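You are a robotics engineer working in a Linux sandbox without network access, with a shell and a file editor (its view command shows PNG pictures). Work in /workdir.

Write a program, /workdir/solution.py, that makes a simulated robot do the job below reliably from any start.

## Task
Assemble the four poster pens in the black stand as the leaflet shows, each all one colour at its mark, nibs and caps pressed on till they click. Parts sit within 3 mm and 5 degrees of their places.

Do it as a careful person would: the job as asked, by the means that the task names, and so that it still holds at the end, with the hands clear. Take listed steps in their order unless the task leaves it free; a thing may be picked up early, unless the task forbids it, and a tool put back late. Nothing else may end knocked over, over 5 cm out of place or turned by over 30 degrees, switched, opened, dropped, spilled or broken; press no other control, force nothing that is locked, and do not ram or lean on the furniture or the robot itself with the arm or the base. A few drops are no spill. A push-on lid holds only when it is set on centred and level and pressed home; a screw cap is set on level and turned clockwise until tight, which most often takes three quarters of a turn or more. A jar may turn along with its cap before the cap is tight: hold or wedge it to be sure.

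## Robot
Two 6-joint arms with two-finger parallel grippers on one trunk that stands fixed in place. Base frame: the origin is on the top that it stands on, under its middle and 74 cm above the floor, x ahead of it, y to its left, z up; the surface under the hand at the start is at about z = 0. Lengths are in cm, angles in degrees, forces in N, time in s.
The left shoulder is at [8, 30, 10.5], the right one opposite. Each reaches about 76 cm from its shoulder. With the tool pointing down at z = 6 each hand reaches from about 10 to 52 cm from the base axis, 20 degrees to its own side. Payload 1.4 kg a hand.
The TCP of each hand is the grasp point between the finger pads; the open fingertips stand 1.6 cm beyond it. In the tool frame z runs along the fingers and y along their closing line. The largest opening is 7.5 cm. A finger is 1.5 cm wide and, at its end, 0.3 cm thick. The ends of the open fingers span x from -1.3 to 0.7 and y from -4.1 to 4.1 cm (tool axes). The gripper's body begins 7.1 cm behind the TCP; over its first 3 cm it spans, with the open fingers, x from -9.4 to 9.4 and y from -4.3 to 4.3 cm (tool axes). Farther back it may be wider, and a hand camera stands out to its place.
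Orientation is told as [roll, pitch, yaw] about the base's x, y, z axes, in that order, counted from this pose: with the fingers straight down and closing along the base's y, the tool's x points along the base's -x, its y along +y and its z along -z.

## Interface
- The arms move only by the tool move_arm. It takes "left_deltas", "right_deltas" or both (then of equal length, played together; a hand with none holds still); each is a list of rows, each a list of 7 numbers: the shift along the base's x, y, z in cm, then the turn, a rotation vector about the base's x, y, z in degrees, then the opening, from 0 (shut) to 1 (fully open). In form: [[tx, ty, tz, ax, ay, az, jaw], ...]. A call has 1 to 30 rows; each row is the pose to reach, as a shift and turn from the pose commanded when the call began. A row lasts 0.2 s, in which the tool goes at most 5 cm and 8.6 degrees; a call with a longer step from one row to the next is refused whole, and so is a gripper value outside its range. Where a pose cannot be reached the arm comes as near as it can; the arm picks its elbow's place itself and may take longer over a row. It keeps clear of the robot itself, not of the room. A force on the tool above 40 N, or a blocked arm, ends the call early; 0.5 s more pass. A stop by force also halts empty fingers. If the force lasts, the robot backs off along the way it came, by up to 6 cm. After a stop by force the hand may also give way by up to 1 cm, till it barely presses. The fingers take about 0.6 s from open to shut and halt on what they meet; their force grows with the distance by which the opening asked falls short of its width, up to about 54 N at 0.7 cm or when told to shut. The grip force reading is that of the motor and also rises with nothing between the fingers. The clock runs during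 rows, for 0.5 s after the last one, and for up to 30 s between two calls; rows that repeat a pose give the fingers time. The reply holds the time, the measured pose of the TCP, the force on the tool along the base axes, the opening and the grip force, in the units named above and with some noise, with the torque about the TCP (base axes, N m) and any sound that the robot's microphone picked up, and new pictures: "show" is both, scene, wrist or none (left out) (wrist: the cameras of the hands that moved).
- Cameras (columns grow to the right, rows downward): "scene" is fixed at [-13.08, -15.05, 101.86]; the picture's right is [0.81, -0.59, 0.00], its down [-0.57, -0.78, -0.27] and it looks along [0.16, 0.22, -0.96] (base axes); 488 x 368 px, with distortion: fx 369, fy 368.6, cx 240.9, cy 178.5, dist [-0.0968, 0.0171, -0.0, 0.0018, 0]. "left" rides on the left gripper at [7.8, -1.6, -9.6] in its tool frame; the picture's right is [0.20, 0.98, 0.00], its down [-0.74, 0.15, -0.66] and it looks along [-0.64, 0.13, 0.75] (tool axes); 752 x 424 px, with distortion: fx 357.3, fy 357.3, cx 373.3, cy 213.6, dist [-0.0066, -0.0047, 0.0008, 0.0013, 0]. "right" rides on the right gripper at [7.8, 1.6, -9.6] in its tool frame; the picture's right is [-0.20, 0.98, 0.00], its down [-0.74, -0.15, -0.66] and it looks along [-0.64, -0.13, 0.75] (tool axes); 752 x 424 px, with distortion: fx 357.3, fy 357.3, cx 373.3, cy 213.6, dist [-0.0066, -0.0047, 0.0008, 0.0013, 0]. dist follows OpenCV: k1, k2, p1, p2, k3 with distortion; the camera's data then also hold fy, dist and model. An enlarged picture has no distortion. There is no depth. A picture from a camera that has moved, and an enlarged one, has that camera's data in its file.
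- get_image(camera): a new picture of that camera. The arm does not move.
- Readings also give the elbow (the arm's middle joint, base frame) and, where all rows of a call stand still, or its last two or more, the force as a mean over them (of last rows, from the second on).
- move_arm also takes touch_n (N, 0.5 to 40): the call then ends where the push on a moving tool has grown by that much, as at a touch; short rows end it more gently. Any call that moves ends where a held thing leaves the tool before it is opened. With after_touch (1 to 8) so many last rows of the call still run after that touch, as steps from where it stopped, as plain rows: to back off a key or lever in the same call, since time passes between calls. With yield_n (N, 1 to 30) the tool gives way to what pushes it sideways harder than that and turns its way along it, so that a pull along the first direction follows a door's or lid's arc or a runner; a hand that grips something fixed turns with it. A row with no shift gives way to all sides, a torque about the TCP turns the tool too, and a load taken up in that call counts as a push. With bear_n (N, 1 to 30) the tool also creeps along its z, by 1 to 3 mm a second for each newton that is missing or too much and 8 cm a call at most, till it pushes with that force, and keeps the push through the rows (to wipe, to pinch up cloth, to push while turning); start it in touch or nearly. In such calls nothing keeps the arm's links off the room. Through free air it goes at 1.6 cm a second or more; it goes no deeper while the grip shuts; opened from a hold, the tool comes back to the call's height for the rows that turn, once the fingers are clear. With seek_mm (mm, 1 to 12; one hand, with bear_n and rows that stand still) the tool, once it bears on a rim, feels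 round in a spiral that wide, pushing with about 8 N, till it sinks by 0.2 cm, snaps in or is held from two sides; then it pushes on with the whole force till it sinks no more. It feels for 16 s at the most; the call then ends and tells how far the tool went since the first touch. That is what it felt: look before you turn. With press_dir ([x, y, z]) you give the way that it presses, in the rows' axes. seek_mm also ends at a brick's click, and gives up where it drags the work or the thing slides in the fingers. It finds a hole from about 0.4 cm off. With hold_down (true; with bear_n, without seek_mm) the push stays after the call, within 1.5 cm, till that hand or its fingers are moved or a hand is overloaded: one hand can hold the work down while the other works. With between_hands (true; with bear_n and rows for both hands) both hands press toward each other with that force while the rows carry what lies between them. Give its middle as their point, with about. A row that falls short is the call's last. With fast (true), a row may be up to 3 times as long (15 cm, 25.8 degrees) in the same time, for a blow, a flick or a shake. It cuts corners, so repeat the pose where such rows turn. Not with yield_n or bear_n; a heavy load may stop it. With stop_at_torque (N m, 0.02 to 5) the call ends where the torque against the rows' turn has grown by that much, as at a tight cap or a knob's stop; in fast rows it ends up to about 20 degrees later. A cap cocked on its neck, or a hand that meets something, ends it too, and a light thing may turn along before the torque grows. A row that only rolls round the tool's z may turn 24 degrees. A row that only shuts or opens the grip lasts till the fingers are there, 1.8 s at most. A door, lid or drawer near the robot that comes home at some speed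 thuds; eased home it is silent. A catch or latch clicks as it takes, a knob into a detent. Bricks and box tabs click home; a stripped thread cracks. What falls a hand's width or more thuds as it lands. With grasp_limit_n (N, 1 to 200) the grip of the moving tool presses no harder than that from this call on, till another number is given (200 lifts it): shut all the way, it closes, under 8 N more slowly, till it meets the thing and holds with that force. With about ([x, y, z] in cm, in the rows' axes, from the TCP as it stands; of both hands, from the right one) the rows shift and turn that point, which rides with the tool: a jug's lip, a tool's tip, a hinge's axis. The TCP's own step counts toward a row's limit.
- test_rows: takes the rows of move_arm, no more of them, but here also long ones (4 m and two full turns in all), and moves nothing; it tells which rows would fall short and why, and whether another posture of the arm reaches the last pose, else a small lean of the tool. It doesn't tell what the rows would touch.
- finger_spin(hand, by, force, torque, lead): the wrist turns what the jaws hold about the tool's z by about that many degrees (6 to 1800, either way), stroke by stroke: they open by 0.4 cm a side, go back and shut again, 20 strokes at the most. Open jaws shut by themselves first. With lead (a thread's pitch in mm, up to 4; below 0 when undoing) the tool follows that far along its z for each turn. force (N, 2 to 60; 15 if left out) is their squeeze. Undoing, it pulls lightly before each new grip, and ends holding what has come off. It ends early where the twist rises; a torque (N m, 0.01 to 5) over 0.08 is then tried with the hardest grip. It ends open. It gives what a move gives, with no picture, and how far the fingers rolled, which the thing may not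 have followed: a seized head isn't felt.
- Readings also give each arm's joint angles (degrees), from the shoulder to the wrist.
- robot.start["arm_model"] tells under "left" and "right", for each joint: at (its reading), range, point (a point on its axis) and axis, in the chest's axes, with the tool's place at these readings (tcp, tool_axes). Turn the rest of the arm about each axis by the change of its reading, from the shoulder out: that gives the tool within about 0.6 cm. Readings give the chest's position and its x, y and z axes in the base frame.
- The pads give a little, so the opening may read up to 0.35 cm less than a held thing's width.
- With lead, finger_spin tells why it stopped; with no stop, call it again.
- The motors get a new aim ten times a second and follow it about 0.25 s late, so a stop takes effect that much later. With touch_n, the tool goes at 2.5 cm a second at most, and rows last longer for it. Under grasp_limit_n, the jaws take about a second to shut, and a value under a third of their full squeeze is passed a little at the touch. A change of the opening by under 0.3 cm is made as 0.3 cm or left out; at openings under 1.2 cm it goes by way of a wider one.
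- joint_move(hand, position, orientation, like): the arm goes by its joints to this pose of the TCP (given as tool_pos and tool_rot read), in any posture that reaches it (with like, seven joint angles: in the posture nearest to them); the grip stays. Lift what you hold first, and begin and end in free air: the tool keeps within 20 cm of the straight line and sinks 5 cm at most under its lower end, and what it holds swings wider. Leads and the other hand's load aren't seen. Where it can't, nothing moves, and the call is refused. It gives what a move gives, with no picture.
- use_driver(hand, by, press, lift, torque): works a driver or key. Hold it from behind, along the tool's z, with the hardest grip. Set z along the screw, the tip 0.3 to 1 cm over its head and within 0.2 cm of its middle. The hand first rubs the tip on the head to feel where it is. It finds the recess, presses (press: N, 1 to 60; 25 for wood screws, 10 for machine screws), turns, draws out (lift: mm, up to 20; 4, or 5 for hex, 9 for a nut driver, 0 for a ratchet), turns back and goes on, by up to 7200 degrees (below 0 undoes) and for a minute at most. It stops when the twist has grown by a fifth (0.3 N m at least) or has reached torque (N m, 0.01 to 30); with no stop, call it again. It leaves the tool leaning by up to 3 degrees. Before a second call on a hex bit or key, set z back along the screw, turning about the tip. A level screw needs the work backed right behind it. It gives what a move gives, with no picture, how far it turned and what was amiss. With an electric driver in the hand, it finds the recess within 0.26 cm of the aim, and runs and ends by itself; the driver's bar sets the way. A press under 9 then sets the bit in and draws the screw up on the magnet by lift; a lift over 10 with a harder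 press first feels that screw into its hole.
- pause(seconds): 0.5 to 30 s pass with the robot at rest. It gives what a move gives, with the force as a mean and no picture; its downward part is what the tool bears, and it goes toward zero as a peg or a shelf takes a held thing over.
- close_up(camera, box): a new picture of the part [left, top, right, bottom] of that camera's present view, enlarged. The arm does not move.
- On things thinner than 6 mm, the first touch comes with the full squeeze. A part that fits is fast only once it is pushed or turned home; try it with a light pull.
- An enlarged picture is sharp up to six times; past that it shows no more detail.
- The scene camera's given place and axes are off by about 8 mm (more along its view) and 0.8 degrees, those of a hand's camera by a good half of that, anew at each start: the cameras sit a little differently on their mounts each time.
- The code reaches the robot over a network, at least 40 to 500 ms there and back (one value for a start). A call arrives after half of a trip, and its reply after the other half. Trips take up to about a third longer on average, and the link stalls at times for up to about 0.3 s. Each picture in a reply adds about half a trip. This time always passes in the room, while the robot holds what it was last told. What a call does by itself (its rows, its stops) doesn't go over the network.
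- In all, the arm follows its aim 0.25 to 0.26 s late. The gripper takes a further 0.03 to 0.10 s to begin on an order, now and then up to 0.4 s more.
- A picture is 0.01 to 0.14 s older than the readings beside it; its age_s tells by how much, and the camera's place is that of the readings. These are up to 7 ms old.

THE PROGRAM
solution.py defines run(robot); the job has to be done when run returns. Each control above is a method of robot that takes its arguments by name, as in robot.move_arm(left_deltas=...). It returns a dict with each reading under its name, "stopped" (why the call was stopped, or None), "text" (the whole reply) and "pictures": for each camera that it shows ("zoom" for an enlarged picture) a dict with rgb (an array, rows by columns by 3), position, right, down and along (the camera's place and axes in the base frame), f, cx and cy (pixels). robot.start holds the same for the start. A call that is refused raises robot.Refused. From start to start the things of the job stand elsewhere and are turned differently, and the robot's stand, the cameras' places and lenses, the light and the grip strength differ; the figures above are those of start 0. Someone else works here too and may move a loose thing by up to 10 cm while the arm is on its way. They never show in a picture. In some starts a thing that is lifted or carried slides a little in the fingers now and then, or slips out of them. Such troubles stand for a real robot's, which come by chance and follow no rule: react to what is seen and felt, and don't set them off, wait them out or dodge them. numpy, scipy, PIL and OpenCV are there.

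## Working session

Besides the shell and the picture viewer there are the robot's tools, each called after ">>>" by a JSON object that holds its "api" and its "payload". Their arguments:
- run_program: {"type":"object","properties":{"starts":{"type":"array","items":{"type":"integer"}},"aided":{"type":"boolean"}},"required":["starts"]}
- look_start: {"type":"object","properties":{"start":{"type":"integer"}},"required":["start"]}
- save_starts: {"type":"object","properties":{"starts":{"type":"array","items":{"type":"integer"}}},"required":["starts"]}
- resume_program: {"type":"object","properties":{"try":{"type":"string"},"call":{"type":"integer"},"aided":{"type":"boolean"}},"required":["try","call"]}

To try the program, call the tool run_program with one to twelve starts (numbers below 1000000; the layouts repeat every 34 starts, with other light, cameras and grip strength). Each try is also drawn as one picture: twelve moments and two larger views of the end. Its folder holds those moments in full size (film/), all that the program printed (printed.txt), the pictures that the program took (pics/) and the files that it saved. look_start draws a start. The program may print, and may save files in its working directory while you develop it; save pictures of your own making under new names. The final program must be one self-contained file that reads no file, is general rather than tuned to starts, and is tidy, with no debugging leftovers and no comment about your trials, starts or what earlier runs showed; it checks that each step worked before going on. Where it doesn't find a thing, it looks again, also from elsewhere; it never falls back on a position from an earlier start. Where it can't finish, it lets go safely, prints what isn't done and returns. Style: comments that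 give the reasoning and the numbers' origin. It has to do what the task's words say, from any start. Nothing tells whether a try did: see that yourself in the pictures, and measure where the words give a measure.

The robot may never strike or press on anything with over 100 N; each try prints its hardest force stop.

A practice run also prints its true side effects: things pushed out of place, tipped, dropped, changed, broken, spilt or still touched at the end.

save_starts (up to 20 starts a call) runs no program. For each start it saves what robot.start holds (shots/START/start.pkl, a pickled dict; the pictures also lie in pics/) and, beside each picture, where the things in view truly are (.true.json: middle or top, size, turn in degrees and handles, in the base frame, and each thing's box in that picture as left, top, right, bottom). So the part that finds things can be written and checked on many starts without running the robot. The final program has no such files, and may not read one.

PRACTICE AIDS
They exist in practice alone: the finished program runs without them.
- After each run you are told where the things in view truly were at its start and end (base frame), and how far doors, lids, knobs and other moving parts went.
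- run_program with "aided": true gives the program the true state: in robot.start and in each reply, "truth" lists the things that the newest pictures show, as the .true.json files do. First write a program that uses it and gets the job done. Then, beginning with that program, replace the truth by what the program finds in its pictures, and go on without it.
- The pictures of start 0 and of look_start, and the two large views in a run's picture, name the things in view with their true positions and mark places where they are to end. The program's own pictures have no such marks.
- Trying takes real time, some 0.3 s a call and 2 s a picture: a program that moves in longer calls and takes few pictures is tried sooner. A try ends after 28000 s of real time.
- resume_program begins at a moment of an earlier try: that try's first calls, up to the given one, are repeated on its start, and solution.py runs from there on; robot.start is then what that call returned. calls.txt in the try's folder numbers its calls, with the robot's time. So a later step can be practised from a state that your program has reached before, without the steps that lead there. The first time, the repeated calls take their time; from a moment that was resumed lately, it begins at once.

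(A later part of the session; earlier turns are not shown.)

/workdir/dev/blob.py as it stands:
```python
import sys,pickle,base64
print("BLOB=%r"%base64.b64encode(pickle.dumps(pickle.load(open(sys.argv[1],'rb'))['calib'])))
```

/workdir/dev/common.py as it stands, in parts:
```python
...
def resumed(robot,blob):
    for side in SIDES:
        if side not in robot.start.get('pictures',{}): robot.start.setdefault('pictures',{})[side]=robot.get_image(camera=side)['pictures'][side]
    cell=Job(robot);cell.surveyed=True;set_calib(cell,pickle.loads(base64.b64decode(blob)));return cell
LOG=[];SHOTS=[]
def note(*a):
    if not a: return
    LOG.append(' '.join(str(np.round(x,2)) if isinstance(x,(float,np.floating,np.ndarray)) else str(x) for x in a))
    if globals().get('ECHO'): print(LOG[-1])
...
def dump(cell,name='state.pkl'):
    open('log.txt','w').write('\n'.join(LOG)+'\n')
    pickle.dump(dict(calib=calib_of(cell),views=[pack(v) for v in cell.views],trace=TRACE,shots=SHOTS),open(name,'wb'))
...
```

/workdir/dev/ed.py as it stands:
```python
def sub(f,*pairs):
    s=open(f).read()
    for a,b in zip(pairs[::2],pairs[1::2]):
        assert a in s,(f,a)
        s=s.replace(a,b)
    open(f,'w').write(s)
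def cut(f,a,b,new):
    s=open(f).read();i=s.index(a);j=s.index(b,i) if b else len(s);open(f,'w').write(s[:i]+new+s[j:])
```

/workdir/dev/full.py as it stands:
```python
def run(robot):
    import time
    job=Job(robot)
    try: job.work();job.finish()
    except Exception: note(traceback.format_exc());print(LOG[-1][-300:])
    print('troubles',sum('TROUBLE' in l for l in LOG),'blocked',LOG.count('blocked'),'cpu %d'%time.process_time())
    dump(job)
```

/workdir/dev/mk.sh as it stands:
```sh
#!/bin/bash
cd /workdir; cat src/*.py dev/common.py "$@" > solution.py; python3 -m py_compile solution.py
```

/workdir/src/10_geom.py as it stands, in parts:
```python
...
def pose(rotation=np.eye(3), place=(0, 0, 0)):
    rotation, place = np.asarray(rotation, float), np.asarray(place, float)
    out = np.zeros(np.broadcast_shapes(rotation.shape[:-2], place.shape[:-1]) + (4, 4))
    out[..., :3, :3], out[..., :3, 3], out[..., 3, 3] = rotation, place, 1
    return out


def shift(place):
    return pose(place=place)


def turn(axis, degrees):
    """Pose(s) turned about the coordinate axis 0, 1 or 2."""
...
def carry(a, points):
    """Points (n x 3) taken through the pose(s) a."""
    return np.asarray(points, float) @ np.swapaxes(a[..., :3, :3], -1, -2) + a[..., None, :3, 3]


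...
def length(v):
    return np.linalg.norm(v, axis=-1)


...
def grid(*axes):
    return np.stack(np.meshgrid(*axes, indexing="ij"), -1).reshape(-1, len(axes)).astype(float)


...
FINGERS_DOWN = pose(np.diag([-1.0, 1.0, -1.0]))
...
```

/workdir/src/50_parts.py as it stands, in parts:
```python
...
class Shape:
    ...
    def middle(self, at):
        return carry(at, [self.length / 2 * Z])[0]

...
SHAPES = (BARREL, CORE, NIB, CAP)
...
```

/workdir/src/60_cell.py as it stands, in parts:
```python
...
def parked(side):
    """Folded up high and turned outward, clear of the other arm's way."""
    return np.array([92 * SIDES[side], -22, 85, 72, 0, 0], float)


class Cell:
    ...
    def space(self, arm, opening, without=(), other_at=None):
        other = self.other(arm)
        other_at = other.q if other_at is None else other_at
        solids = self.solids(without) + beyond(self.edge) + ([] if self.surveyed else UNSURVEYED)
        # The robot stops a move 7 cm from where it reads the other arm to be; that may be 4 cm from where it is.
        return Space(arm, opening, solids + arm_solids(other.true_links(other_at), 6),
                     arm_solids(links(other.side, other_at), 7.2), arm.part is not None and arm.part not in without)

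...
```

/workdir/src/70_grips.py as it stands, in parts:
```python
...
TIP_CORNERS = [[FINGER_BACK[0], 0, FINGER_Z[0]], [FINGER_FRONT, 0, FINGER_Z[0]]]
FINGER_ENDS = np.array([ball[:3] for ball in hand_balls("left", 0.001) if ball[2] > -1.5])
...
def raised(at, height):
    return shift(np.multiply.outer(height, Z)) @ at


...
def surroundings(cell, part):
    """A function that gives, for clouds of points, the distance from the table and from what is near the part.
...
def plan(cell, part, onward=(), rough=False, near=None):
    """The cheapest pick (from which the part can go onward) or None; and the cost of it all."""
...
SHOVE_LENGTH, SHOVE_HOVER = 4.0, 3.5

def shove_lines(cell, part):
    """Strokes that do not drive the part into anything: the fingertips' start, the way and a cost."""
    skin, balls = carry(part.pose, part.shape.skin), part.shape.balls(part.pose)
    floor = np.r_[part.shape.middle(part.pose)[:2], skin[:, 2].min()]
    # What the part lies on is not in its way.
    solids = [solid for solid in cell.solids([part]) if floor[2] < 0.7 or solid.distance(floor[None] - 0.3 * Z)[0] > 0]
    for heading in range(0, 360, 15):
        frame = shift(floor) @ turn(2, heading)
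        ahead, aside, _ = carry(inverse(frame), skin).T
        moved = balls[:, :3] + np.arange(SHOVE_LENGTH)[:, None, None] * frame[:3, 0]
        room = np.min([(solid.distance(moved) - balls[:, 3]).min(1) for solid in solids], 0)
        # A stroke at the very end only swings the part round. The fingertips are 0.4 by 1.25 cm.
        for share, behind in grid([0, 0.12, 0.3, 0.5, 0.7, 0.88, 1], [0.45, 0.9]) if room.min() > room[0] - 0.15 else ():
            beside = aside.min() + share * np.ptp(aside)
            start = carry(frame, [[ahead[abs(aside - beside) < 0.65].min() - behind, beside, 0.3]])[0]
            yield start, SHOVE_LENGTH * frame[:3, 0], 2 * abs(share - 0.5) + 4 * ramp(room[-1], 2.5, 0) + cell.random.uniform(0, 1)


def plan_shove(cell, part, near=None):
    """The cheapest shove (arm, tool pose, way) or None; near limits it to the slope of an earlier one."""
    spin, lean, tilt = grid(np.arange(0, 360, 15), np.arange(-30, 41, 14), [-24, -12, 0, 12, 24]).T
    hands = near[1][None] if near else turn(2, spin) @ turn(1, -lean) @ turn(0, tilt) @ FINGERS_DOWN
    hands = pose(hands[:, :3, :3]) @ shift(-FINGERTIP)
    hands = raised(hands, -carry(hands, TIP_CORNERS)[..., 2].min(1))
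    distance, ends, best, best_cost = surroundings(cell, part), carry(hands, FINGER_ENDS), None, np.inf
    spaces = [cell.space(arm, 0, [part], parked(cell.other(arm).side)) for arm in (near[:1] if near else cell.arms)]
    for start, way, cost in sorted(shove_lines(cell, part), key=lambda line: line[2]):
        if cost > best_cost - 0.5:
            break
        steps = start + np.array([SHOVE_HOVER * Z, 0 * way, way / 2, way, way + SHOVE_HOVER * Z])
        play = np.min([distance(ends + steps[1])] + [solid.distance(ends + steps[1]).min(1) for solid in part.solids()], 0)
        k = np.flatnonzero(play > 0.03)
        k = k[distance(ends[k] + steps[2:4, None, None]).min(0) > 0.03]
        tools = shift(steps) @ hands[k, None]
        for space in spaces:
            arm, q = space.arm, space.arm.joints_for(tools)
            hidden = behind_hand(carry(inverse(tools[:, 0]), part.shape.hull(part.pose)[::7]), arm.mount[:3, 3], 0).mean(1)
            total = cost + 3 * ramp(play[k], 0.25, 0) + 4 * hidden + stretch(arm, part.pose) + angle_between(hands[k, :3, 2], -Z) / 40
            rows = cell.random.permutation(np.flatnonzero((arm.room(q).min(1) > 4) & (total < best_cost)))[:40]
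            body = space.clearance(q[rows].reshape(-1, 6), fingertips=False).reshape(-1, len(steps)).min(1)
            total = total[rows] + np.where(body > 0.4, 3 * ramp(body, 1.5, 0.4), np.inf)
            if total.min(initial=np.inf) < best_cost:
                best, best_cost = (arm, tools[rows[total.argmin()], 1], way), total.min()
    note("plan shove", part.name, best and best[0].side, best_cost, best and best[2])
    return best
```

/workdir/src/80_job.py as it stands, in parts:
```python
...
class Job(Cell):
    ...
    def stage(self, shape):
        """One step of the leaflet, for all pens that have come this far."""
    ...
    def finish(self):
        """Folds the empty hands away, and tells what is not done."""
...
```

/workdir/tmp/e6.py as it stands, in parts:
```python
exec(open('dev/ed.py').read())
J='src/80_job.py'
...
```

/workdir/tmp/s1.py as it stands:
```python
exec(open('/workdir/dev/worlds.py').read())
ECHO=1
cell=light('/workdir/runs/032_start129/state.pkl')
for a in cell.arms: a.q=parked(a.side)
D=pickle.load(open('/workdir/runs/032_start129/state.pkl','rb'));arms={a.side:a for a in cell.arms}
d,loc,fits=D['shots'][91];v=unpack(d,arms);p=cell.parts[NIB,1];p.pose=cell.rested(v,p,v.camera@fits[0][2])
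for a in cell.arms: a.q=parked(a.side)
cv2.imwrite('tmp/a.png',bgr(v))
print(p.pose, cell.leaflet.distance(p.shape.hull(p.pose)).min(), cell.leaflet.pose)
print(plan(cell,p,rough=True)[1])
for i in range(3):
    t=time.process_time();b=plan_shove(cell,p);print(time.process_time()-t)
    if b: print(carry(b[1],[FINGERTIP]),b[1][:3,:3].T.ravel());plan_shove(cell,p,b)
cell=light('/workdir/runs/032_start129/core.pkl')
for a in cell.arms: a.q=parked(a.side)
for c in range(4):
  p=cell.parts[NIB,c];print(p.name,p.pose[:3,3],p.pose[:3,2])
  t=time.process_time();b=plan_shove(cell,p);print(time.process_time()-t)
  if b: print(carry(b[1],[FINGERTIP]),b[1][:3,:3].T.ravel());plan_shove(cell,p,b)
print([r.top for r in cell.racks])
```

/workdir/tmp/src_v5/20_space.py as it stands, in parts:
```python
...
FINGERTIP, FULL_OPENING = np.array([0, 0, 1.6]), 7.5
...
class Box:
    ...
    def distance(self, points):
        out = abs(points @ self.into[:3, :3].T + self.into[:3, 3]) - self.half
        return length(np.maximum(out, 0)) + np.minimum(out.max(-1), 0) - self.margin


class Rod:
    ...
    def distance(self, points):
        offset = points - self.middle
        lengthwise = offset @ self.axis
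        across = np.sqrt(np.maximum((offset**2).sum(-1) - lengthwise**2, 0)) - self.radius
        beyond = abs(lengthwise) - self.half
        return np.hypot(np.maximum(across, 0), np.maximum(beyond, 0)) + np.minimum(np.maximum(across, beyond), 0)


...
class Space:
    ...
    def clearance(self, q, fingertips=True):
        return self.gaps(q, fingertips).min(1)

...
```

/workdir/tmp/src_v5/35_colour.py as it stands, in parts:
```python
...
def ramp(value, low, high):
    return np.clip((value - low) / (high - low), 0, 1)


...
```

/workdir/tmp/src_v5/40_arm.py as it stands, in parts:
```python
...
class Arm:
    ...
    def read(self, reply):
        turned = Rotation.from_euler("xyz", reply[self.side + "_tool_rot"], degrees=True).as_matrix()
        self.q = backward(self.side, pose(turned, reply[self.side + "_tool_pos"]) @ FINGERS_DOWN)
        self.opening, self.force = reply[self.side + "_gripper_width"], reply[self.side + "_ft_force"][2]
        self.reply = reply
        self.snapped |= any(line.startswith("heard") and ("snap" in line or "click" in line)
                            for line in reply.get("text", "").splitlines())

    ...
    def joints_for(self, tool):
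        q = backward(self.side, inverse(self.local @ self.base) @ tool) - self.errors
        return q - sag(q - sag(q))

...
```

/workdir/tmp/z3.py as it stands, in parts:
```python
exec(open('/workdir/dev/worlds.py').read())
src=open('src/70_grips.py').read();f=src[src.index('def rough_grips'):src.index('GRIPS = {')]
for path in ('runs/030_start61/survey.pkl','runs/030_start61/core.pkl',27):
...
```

```bash
cd /workdir && cat > dev/res.py <<'E'
def run(robot):
    job=resumed(robot,BLOB)
    for a in job.arms: a.adrift=True
    for p in job.parts.values():
        p.clicked=p.fitted;p.certainty=1
        if p.pose is None: p.last_place=np.array(LAST,float)
    try:
        for shape in SHAPES: job.stage(shape)
        job.finish()
    except Exception: note(traceback.format_exc());print(LOG[-1][-300:])
    print('\n'.join(l[:110] for l in LOG if l.startswith(('plan shove','TROUBLE','pick','grip','lost','STOP','landed'))))
    dump(job)
E
(python3 dev/blob.py runs/032_start129/state.pkl; echo "LAST=[31,35,1]") > tmp/blob.py; dev/mk.sh tmp/blob.py dev/res.py
```

```text
(no output)
```

>>> {"api": "resume_program", "payload": {"try": "032_start129", "call": 799}}

```text
start 129: the program ran to its end; ended at 1738 s after 215 calls; force stops 0; side effects: none; picture: runs/033_start129/film.png
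truly, at the start (base frame, cm): iron pen stand middle [22.8, 32.6, 1.9], turned -63.0 degrees; red pen barrel middle [22.5, 53.4, 5.2], turned -91.0 degrees; red ink core middle [17.3, 58.4, 4.6], turned -91.0 degrees; yellow pen barrel middle [22.6, 63.4, 5.2], turned -91.0 degrees; yellow ink core middle [17.2, 48.4, 4.6], turned -91.0 degrees; green pen barrel middle [22.4, 48.4, 5.2], turned -91.0 degrees; green ink core middle [17.4, 63.4, 4.6], turned -91.0 degrees; blue pen barrel middle [22.5, 58.4, 5.2], turned -91.0 degrees; blue ink core middle [17.3, 53.4, 4.6], turned -91.0 degrees; red pen nib middle [15.7, -3.2, 0.7], turned -35.0 degrees; yellow pen nib middle [13.4, 9.3, 0.7], turned -131.0 degrees; yellow pen cap middle [20.0, 5.5, 2.4], turned -167.0 degrees; green pen nib middle [12.7, 15.6, 0.7], turned -110.0 degrees; green pen cap middle [21.6, 1.0, 3.4], turned -90.0 degrees; blue pen nib middle [11.9, 2.2, 0.7], turned -147.0 degrees; teal t-shirt middle [43.3, -28.0, 3.0], its own corners (two of the hem, then the upper outer ends) [[35.6, -25.9, 0.2], [42.2, -30.9, 0.5], [42.1, -36.6, 0.1], [37.8, -19.1, 0.1]], the middle of its top edge [53.2, -30.5, 0.9], 18% lying open
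truly, at the end (base frame, cm): iron pen stand middle [22.8, 32.6, 1.9], turned -63.0 degrees; red pen barrel middle [19.8, 39.5, 5.6], turned -41.0 degrees; yellow pen barrel middle [22.0, 35.0, 5.6], turned -82.0 degrees; green pen barrel middle [24.3, 30.6, 5.6], turned -73.0 degrees; blue pen barrel middle [26.6, 26.1, 5.6], turned -78.0 degrees; red pen nib middle [19.8, 39.5, 11.5], turned -91.0 degrees; red pen cap middle [19.8, 39.5, 12.5], turned -39.0 degrees; yellow pen nib middle [22.0, 35.0, 11.5], turned 68.0 degrees; yellow pen cap middle [22.0, 35.0, 12.5], turned -137.0 degrees; green pen nib middle [24.3, 30.6, 11.5], turned -158.0 degrees; green pen cap middle [24.3, 30.6, 12.5], turned -76.0 degrees; blue pen nib middle [26.6, 26.1, 11.5], turned -133.0 degrees; blue pen cap middle [26.6, 26.1, 12.5], turned 22.0 degrees; barrel rack middle [20.0, 56.1, 1.2], turned -91.0 degrees; pen set leaflet middle [42.7, 38.6, 13.3], turned -91.0 degrees
All four pens are assembled.
TROUBLE there is no grip for the yellow nib 
plan shove yellow nib left 5.44 [-0. -4.  0.]
plan shove yellow nib left 5.03 [-0. -4.  0.]
TROUBLE there is no grip for the yellow nib 
pick lean 120 open 1.36 cost 8.30
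grip 1.15 8.0 [-0.02 -0.04 -0.07]
pick lean 55 open 2.06 cost 6.79
grip 1.23 26.8 [ 0.04  0.04 -0.05]
pick lean 13 open 2.66 cost 3.29
grip 1.2 56.5 [0.02 0.03 0.08]
pick lean 90 open 5.30 cost 0.14
grip 3.98 11.3 [ 0.06 -0.05  0.19]
pick lean -41 open 3.25 cost 2.40
grip 1.85 28.4 [-0.    0.03  0.11]
pick lean 19 open 3.25 cost 1.15
grip 1.85 25.7 [ 0.06 -0.08 -0.05]
```

```bash
cd /workdir && grep -v "score" runs/033_start129/log.txt | sed -n 1,50p | cut -c1-170
```

```text
resync [-0.14 -0.16 -0.17  0.18  0.45  0.19]
seen #0 yellow nib m0.86 f0.97 n145 [31.25 34.79  1.09] tilt 99.1
seen #0 yellow nib m0.86 f0.97 n145 [31.25 34.79  1.09] tilt 99.1
seen #1 yellow nib m0.87 f0.92 n179 [31.4  34.67  1.09] tilt 98.1
seen #1 yellow nib m0.87 f0.91 n177 [31.39 34.68  1.11] tilt 98.0
seen #1 yellow nib m0.86 f0.90 n182 [31.41 34.67  1.09] tilt 97.8
plan yellow nib  None None
plan yellow nib rough None None
TROUBLE there is no grip for the yellow nib 
plan yellow nib  None None
plan yellow nib rough None None
plan shove yellow nib left 5.44 [-0. -4.  0.]
anchor stand f0.81 n129 [-0.09  0.07 -0.03 -0.29 -0.02  0.07]
inspect #2 yellow nib m0.85 f0.92 n144 [31.18 34.74  1.21] tilt 100.2
   rested [-0.02  0.   -0.11]
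plan shove yellow nib left 5.03 [-0. -4.  0.]
   miss (-7 14 -6) (6 -12 0) (5 0 6) (10 5 -5) (-1 -6 19) (-1 12 -14) (9 -3 5) (0 0 4) (-11 1 3) (7 -4 4) (2 10 24)
TROUBLE there is no grip for the yellow nib 
seen #3 yellow nib m0.88 f0.96 n137 [30.97 32.67  1.08] tilt 99.0
seen #3 yellow nib m0.87 f0.96 n128 [31.04 32.65  0.94] tilt 98.1
resync [-0.12 -0.41 -0.07 -0.26  0.21 -0.29]
plan yellow nib  None None
plan yellow nib rough left lean 120 open 1.51 cost 8.43 8.73 [-0.26  0.    1.4 ]
anchor stand f1.00 n92 [-0.03  0.09 -0.    0.36  0.03 -0.09]
inspect #4 yellow nib m0.59 f0.79 n116 [30.97 32.75  1.08] tilt 99.6
   rested [ 0.    0.02 -0.01]
plan yellow nib rough left lean 120 open 1.36 cost 8.30 8.30 [-0.26  0.    1.4 ]
pick lean 120 open 1.36 cost 8.30
   miss (-19 8 -12) (10 -5 10) (-17 6 -6) (14 2 24) (16 14 9) (3 -2 -3)
grip 1.15 8.0 [-0.02 -0.04 -0.07]
   miss (-9 -2 22) (11 -4 8) (-11 8 -3)
plan yellow nib  None None
plan yellow nib  None None
plan yellow nib  None None
plan yellow nib  None None
plan yellow nib  left lean 61 open 1.46 cost 12.16 18.95 [ 1.63 -0.    2.3 ]
plan yellow nib  None None
plan yellow nib  right lean 91 open 2.66 cost 4.17 13.13 [2.01 0.   1.02]
plan yellow nib  None None
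plan yellow nib  None None
plan yellow nib  None None
plan yellow nib  right lean 91 open 2.66 cost 6.25 13.15 [ 2.01 -0.    1.14]
plan yellow nib  None None
plan yellow nib  left lean 55 open 2.06 cost 6.77 11.65 [1.52 0.   2.45]
plan yellow nib  right lean 91 open 2.66 cost 5.15 12.04 [ 2.01 -0.    1.14]
plan yellow nib  None None
plan yellow nib  right lean 91 open 2.66 cost 4.17 13.13 [2.01 0.   1.02]
plan yellow nib  None None
plan yellow nib  None None
plan yellow nib  None None
```

```bash
cd /workdir && cat > tmp/s2.py <<'E'
exec(open('/workdir/tmp/s1.py').read().split('print(plan(cell')[0])
ECHO=0
orig=shove_lines
L=sorted(orig(cell,p),key=lambda l:l[2])
print(len(L))
n=0
for l in L:
    h=np.degrees(np.arctan2(l[1][1],l[1][0]))
    if 100<h<160 :
        shove_lines=lambda c,p:[l]
        b=plan_shove(cell,p);print('%d'%h,l[0],'%.2f'%l[2],'wall %.2f'%cell.leaflet.distance(l[0][None])[0],LOG[-1][22:40]);n+=1
        if n>30: break
E
python3 tmp/s2.py | tail -32
```

```text
182
150 [32.89 35.71  0.3 ] 0.95 wall -1.02 None inf None
150 [33.28 35.49  0.3 ] 1.44 wall -1.36 None inf None
150 [33.18 36.47  0.3 ] 1.46 wall -1.26 None inf None
150 [32.53 35.    0.3 ] 1.56 wall -0.71 None inf None
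135 [32.72 35.2   0.3 ] 1.64 wall -0.88 None inf None
150 [32.79 36.7   0.3 ] 1.67 wall -0.92 None inf None
150 [33.19 37.3   0.3 ] 1.67 wall -1.26 None inf None
150 [32.16 34.39  0.3 ] 1.82 wall -0.40 None inf None
150 [32.8  37.52  0.3 ] 1.85 wall -0.92 None inf None
150 [32.92 34.78  0.3 ] 1.93 wall -1.05 None inf None
150 [32.31 33.75  0.3 ] 1.97 wall -0.53 None inf None
135 [32.79 36.15  0.3 ] 2.19 wall -0.92 None inf None
135 [32.65 34.26  0.3 ] 2.20 wall -0.82 None inf None
150 [31.92 33.97  0.3 ] 2.23 wall -0.19 None inf None
150 [32.66 38.16  0.3 ] 2.31 wall -0.79 None inf None
135 [32.19 33.8   0.3 ] 2.38 wall -0.43 None inf None
135 [33.04 34.88  0.3 ] 2.39 wall -1.15 None inf None
150 [32.55 34.16  0.3 ] 2.56 wall -0.74 None inf None
135 [33.11 35.83  0.3 ] 2.58 wall -1.20 None inf None
150 [33.05 37.93  0.3 ] 2.66 wall -1.13 None inf None
135 [31.87 33.5   0.3 ] 2.71 wall -0.16 None inf None
135 [32.9  36.96  0.3 ] 2.71 wall -1.01 None inf None
135 [32.33 34.57  0.3 ] 2.75 wall -0.55 None inf None
119 [32.71 34.14  0.3 ] 2.76 wall -0.88 None inf None
135 [31.56 33.82  0.3 ] 2.90 wall 0.11 None inf None
135 [33.11 37.36  0.3 ] 2.90 wall -1.19 None inf None
119 [32.48 34.53  0.3 ] 2.97 wall -0.68 None inf None
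119 [32.82 35.14  0.3 ] 2.98 wall -0.96 None inf None
135 [32.79 37.67  0.3 ] 3.15 wall -0.91 None inf None
135 [31.87 34.12  0.3 ] 3.20 wall -0.15 None inf None
135 [33.21 36.64  0.3 ] 3.21 wall -1.29 None inf None
```

```bash
cd /workdir && python3 - <<'E'
exec(open('dev/ed.py').read())
cut('src/70_grips.py','def shove_lines(cell, part):','def plan_shove(','''def shove_lines(cell, part):
    """Strokes that do not drive the part into anything: the fingertips' start, the way and a cost."""
    skin, balls = carry(part.pose, part.shape.skin[::3]), part.shape.balls(part.pose)
    floor = np.r_[part.shape.middle(part.pose)[:2], skin[:, 2].min()]
    starts = floor + grid(*[np.arange(-6, 6, 0.2)] * 2, [0.3])
    gap = length(starts[:, None, :2] - skin[:, :2]).min(1)
    starts = starts[(gap > 0.3) & (gap < 0.9) & (surroundings(cell, part)(starts[:, None]) > 0.25)]
    # What the part lies on is not in its way.
    solids = [solid for solid in cell.solids([part]) if floor[2] < 0.7 or solid.distance(floor[None] - 0.3 * Z)[0] > 0]
    for heading in range(0, 360, 15):
        frame = shift(floor) @ turn(2, heading)
        moved = balls[:, :3] + np.arange(SHOVE_LENGTH)[:, None, None] * frame[:3, 0]
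        room = np.min([(solid.distance(moved) - balls[:, 3]).min(1) for solid in solids], 0)
        ahead, aside, _ = np.moveaxis((skin - starts[:, None]) @ frame[:3, :3], -1, 0)
        hits = ((ahead > 0) & (ahead < 1.2) & (abs(aside) < 0.2)).any(1) & (aside.min(1) < -0.1) & (aside.max(1) > 0.1)
        for k in cell.random.permutation(np.flatnonzero(hits & (room.min() > room[0] - 0.15)))[:10]:
            # A stroke far off the middle only swings the part round.
            cost = 2 * abs(aside[k].mean()) / np.ptp(aside[k]) + 4 * ramp(room[-1], 2.5, 0) + cell.random.uniform(0, 1)
            yield starts[k], SHOVE_LENGTH * frame[:3, 0], cost


''')
E
python3 tmp/s1.py | sed -n 8,38p; python3 tmp/s2.py | tail -32 | head -20
```

```text
plan yellow nib rough left lean 110 open 1.82 cost 6.33 6.63 [-0.28 -0.    1.35]
6.62933027421128
plan shove yellow nib left 6.51 [-1.04 -3.86  0.  ]
6.807813207
[[31.66 39.44  0.32]] [ 0.26 -0.97  0.03 -0.94 -0.26 -0.21  0.21  0.02 -0.98]
plan shove yellow nib left 6.33 [-0. -4.  0.]
plan shove yellow nib left 6.14 [-0. -4.  0.]
4.394501372000001
[[30.86 38.44  0.48]] [-0.   -0.96  0.28 -0.98 -0.06 -0.2   0.21 -0.27 -0.94]
plan shove yellow nib left 5.98 [-0. -4.  0.]
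plan shove yellow nib left 7.54 [-0. -4.  0.]
5.577562039000002
[[31.46 39.24  0.57]] [-0.45  0.78 -0.44  0.8   0.57  0.19  0.39 -0.27 -0.88]
plan shove yellow nib left 6.11 [-0. -4.  0.]
red nib [13.63 -1.81  1.1 ] [ 0.81 -0.56 -0.18]
plan shove red nib right 0.17 [-3.46 -2.    0.  ]
0.432196225000002
[[16.49 -2.17  0.32]] [-0.87  0.5   0.03  0.5   0.87  0.   -0.03  0.02 -1.  ]
plan shove red nib right 0.31 [-2.83 -2.83  0.  ]
yellow nib [12.43 11.6   1.1 ] [ 0.16 -0.97 -0.18]
plan shove yellow nib left 5.16 [-0. -4.  0.]
1.741073128
[[12.76 12.21  0.56]] [-0.87  0.23 -0.44  0.26  0.97  0.    0.42 -0.11 -0.9 ]
plan shove yellow nib left 4.96 [-0. -4.  0.]
green nib [11.03 17.71  1.04] [ 0.5  -0.85 -0.14]
plan shove green nib left 3.63 [-3.46 -2.    0.  ]
2.2041876239999993
[[12.86 17.96  0.36]] [-0.71 -0.71  0.03 -0.71  0.71  0.   -0.02 -0.02 -1.  ]
plan shove green nib left 3.98 [-3.46 -2.    0.  ]
blue nib [11.52  4.47  1.08] [-0.1  -0.98 -0.17]
plan shove blue nib left 0.74 [-3.86  1.04  0.  ]
[[-0.04 -0.99  0.14 31.17]
 [-0.16  0.15  0.98 34.64]
 [-0.99  0.02 -0.16  1.06]
 [ 0.    0.    0.    1.  ]] -0.2846595084395808 [[-0.51 -0.01 -0.86 42.94]
 [ 0.01 -1.    0.01 36.7 ]
 [-0.86  0.    0.51 10.91]
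 [ 0.    0.    0.    1.  ]]
47
150 [31.66 34.24  0.3 ] 2.20 wall 0.03 None inf None
135 [31.66 34.24  0.3 ] 2.48 wall 0.03 None inf None
135 [31.66 34.04  0.3 ] 2.74 wall 0.03 None inf None
119 [31.66 34.24  0.3 ] 3.28 wall 0.03 None inf None
119 [31.26 34.24  0.3 ] 3.36 wall 0.38 None inf None
119 [31.06 34.24  0.3 ] 3.46 wall 0.55 None inf None
119 [31.46 33.84  0.3 ] 3.54 wall 0.20 None inf None
119 [31.66 34.04  0.3 ] 3.74 wall 0.03 None inf None
119 [31.66 33.84  0.3 ] 4.07 wall 0.03 None inf None
105 [31.46 34.04  0.3 ] 4.11 wall 0.20 None inf None
119 [31.46 34.04  0.3 ] 4.11 wall 0.20 None inf None
105 [31.66 34.24  0.3 ] 4.14 wall 0.03 None inf None
```

```bash
cd /workdir && cat > tmp/s3.py <<'E'
exec(open('/workdir/tmp/s1.py').read().split('print(plan(cell')[0])
part=p
spin, lean, tilt = grid(np.arange(0, 360, 15), np.arange(-30, 41, 14), [-24, -12, 0, 12, 24]).T
hands = turn(2, spin) @ turn(1, -lean) @ turn(0, tilt) @ FINGERS_DOWN
hands = pose(hands[:, :3, :3]) @ shift(-FINGERTIP)
hands = raised(hands, -carry(hands, TIP_CORNERS)[..., 2].min(1))
distance, ends = surroundings(cell, part), carry(hands, FINGER_ENDS)
arm=cell.arms[0];space=cell.space(arm,0,[part],parked('right'))
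for start,h in (([31.26,34.24,.3],120),([31.26,33.9,.3],120),([31.46,33.84,.3],120),([31.46,34.04,.3],135)):
    way=4*carry(turn(2,h),[X])[0];start=np.array(start)
    steps = start + np.array([SHOVE_HOVER * Z, 0 * way, way / 2, way, way + SHOVE_HOVER * Z])
    play = np.min([distance(ends + steps[1])] + [solid.distance(ends + steps[1]).min(1) for solid in part.solids()], 0)
    k = np.flatnonzero(play > 0.03);n1=len(k)
    k = k[distance(ends[k] + steps[2:4, None, None]).min(0) > 0.03]
    tools = shift(steps) @ hands[k, None];q=arm.joints_for(tools);ok=arm.room(q).min(1)>4
    body = space.clearance(q[ok].reshape(-1, 6), fingertips=False).reshape(-1, len(steps))
    print(n1,len(k),ok.sum(),(body>.4).sum(0),(body.min(1)>.4).sum(), np.c_[spin,lean,tilt,play][k][ok][body.min(1)>.4])
E
python3 tmp/s3.py | tail -n +8
```

```text
42 42 11 [0 0 0 0 3] 0 []
228 228 114 [13  1  1  1 14] 0 []
190 190 123 [18  0  2  7 23] 0 []
83 59 47 [11  0  1  4  7] 0 []
```

```bash
cd /workdir && python3 - <<'E'
exec(open('dev/ed.py').read())
sub('src/70_grips.py','''grid(np.arange(0, 360, 15), np.arange(-30, 41, 14), [-24, -12, 0, 12, 24]).T''','''cell.random.uniform([0, -30, -25], [360, 40, 25], (1000, 3)).T''')
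E
python3 tmp/s1.py | sed -n 10,28p; dev/mk.sh dev/full.py
```

```text
plan shove yellow nib left 5.86 [-0. -4.  0.]
5.68220068
[[31.26 39.44  0.49]] [ 0.11 -0.95  0.29 -0.97 -0.17 -0.18  0.22 -0.26 -0.94]
plan shove yellow nib left 6.23 [-0. -4.  0.]
plan shove yellow nib left 5.99 [-0. -4.  0.]
4.370858634999999
[[30.86 38.44  0.39]] [-0.11 -0.98 -0.14 -0.99  0.12 -0.08  0.09  0.13 -0.99]
plan shove yellow nib left 5.97 [-0. -4.  0.]
plan shove yellow nib left 6.45 [-1.04 -3.86  0.  ]
4.775013203999999
[[31.66 39.44  0.35]] [ 0.22 -0.97  0.07 -0.94 -0.23 -0.24  0.26 -0.01 -0.97]
plan shove yellow nib left 5.83 [-1.04 -3.86  0.  ]
red nib [13.63 -1.81  1.1 ] [ 0.81 -0.56 -0.18]
plan shove red nib right 0.27 [-3.46 -2.    0.  ]
0.6289033800000006
[[16.49 -1.97  0.31]] [-0.9   0.44  0.02  0.44  0.9   0.03 -0.01  0.04 -1.  ]
plan shove red nib right 1.08 [-2.83 -2.83  0.  ]
yellow nib [12.43 11.6   1.1 ] [ 0.16 -0.97 -0.18]
plan shove yellow nib left 4.69 [-0. -4.  0.]
```

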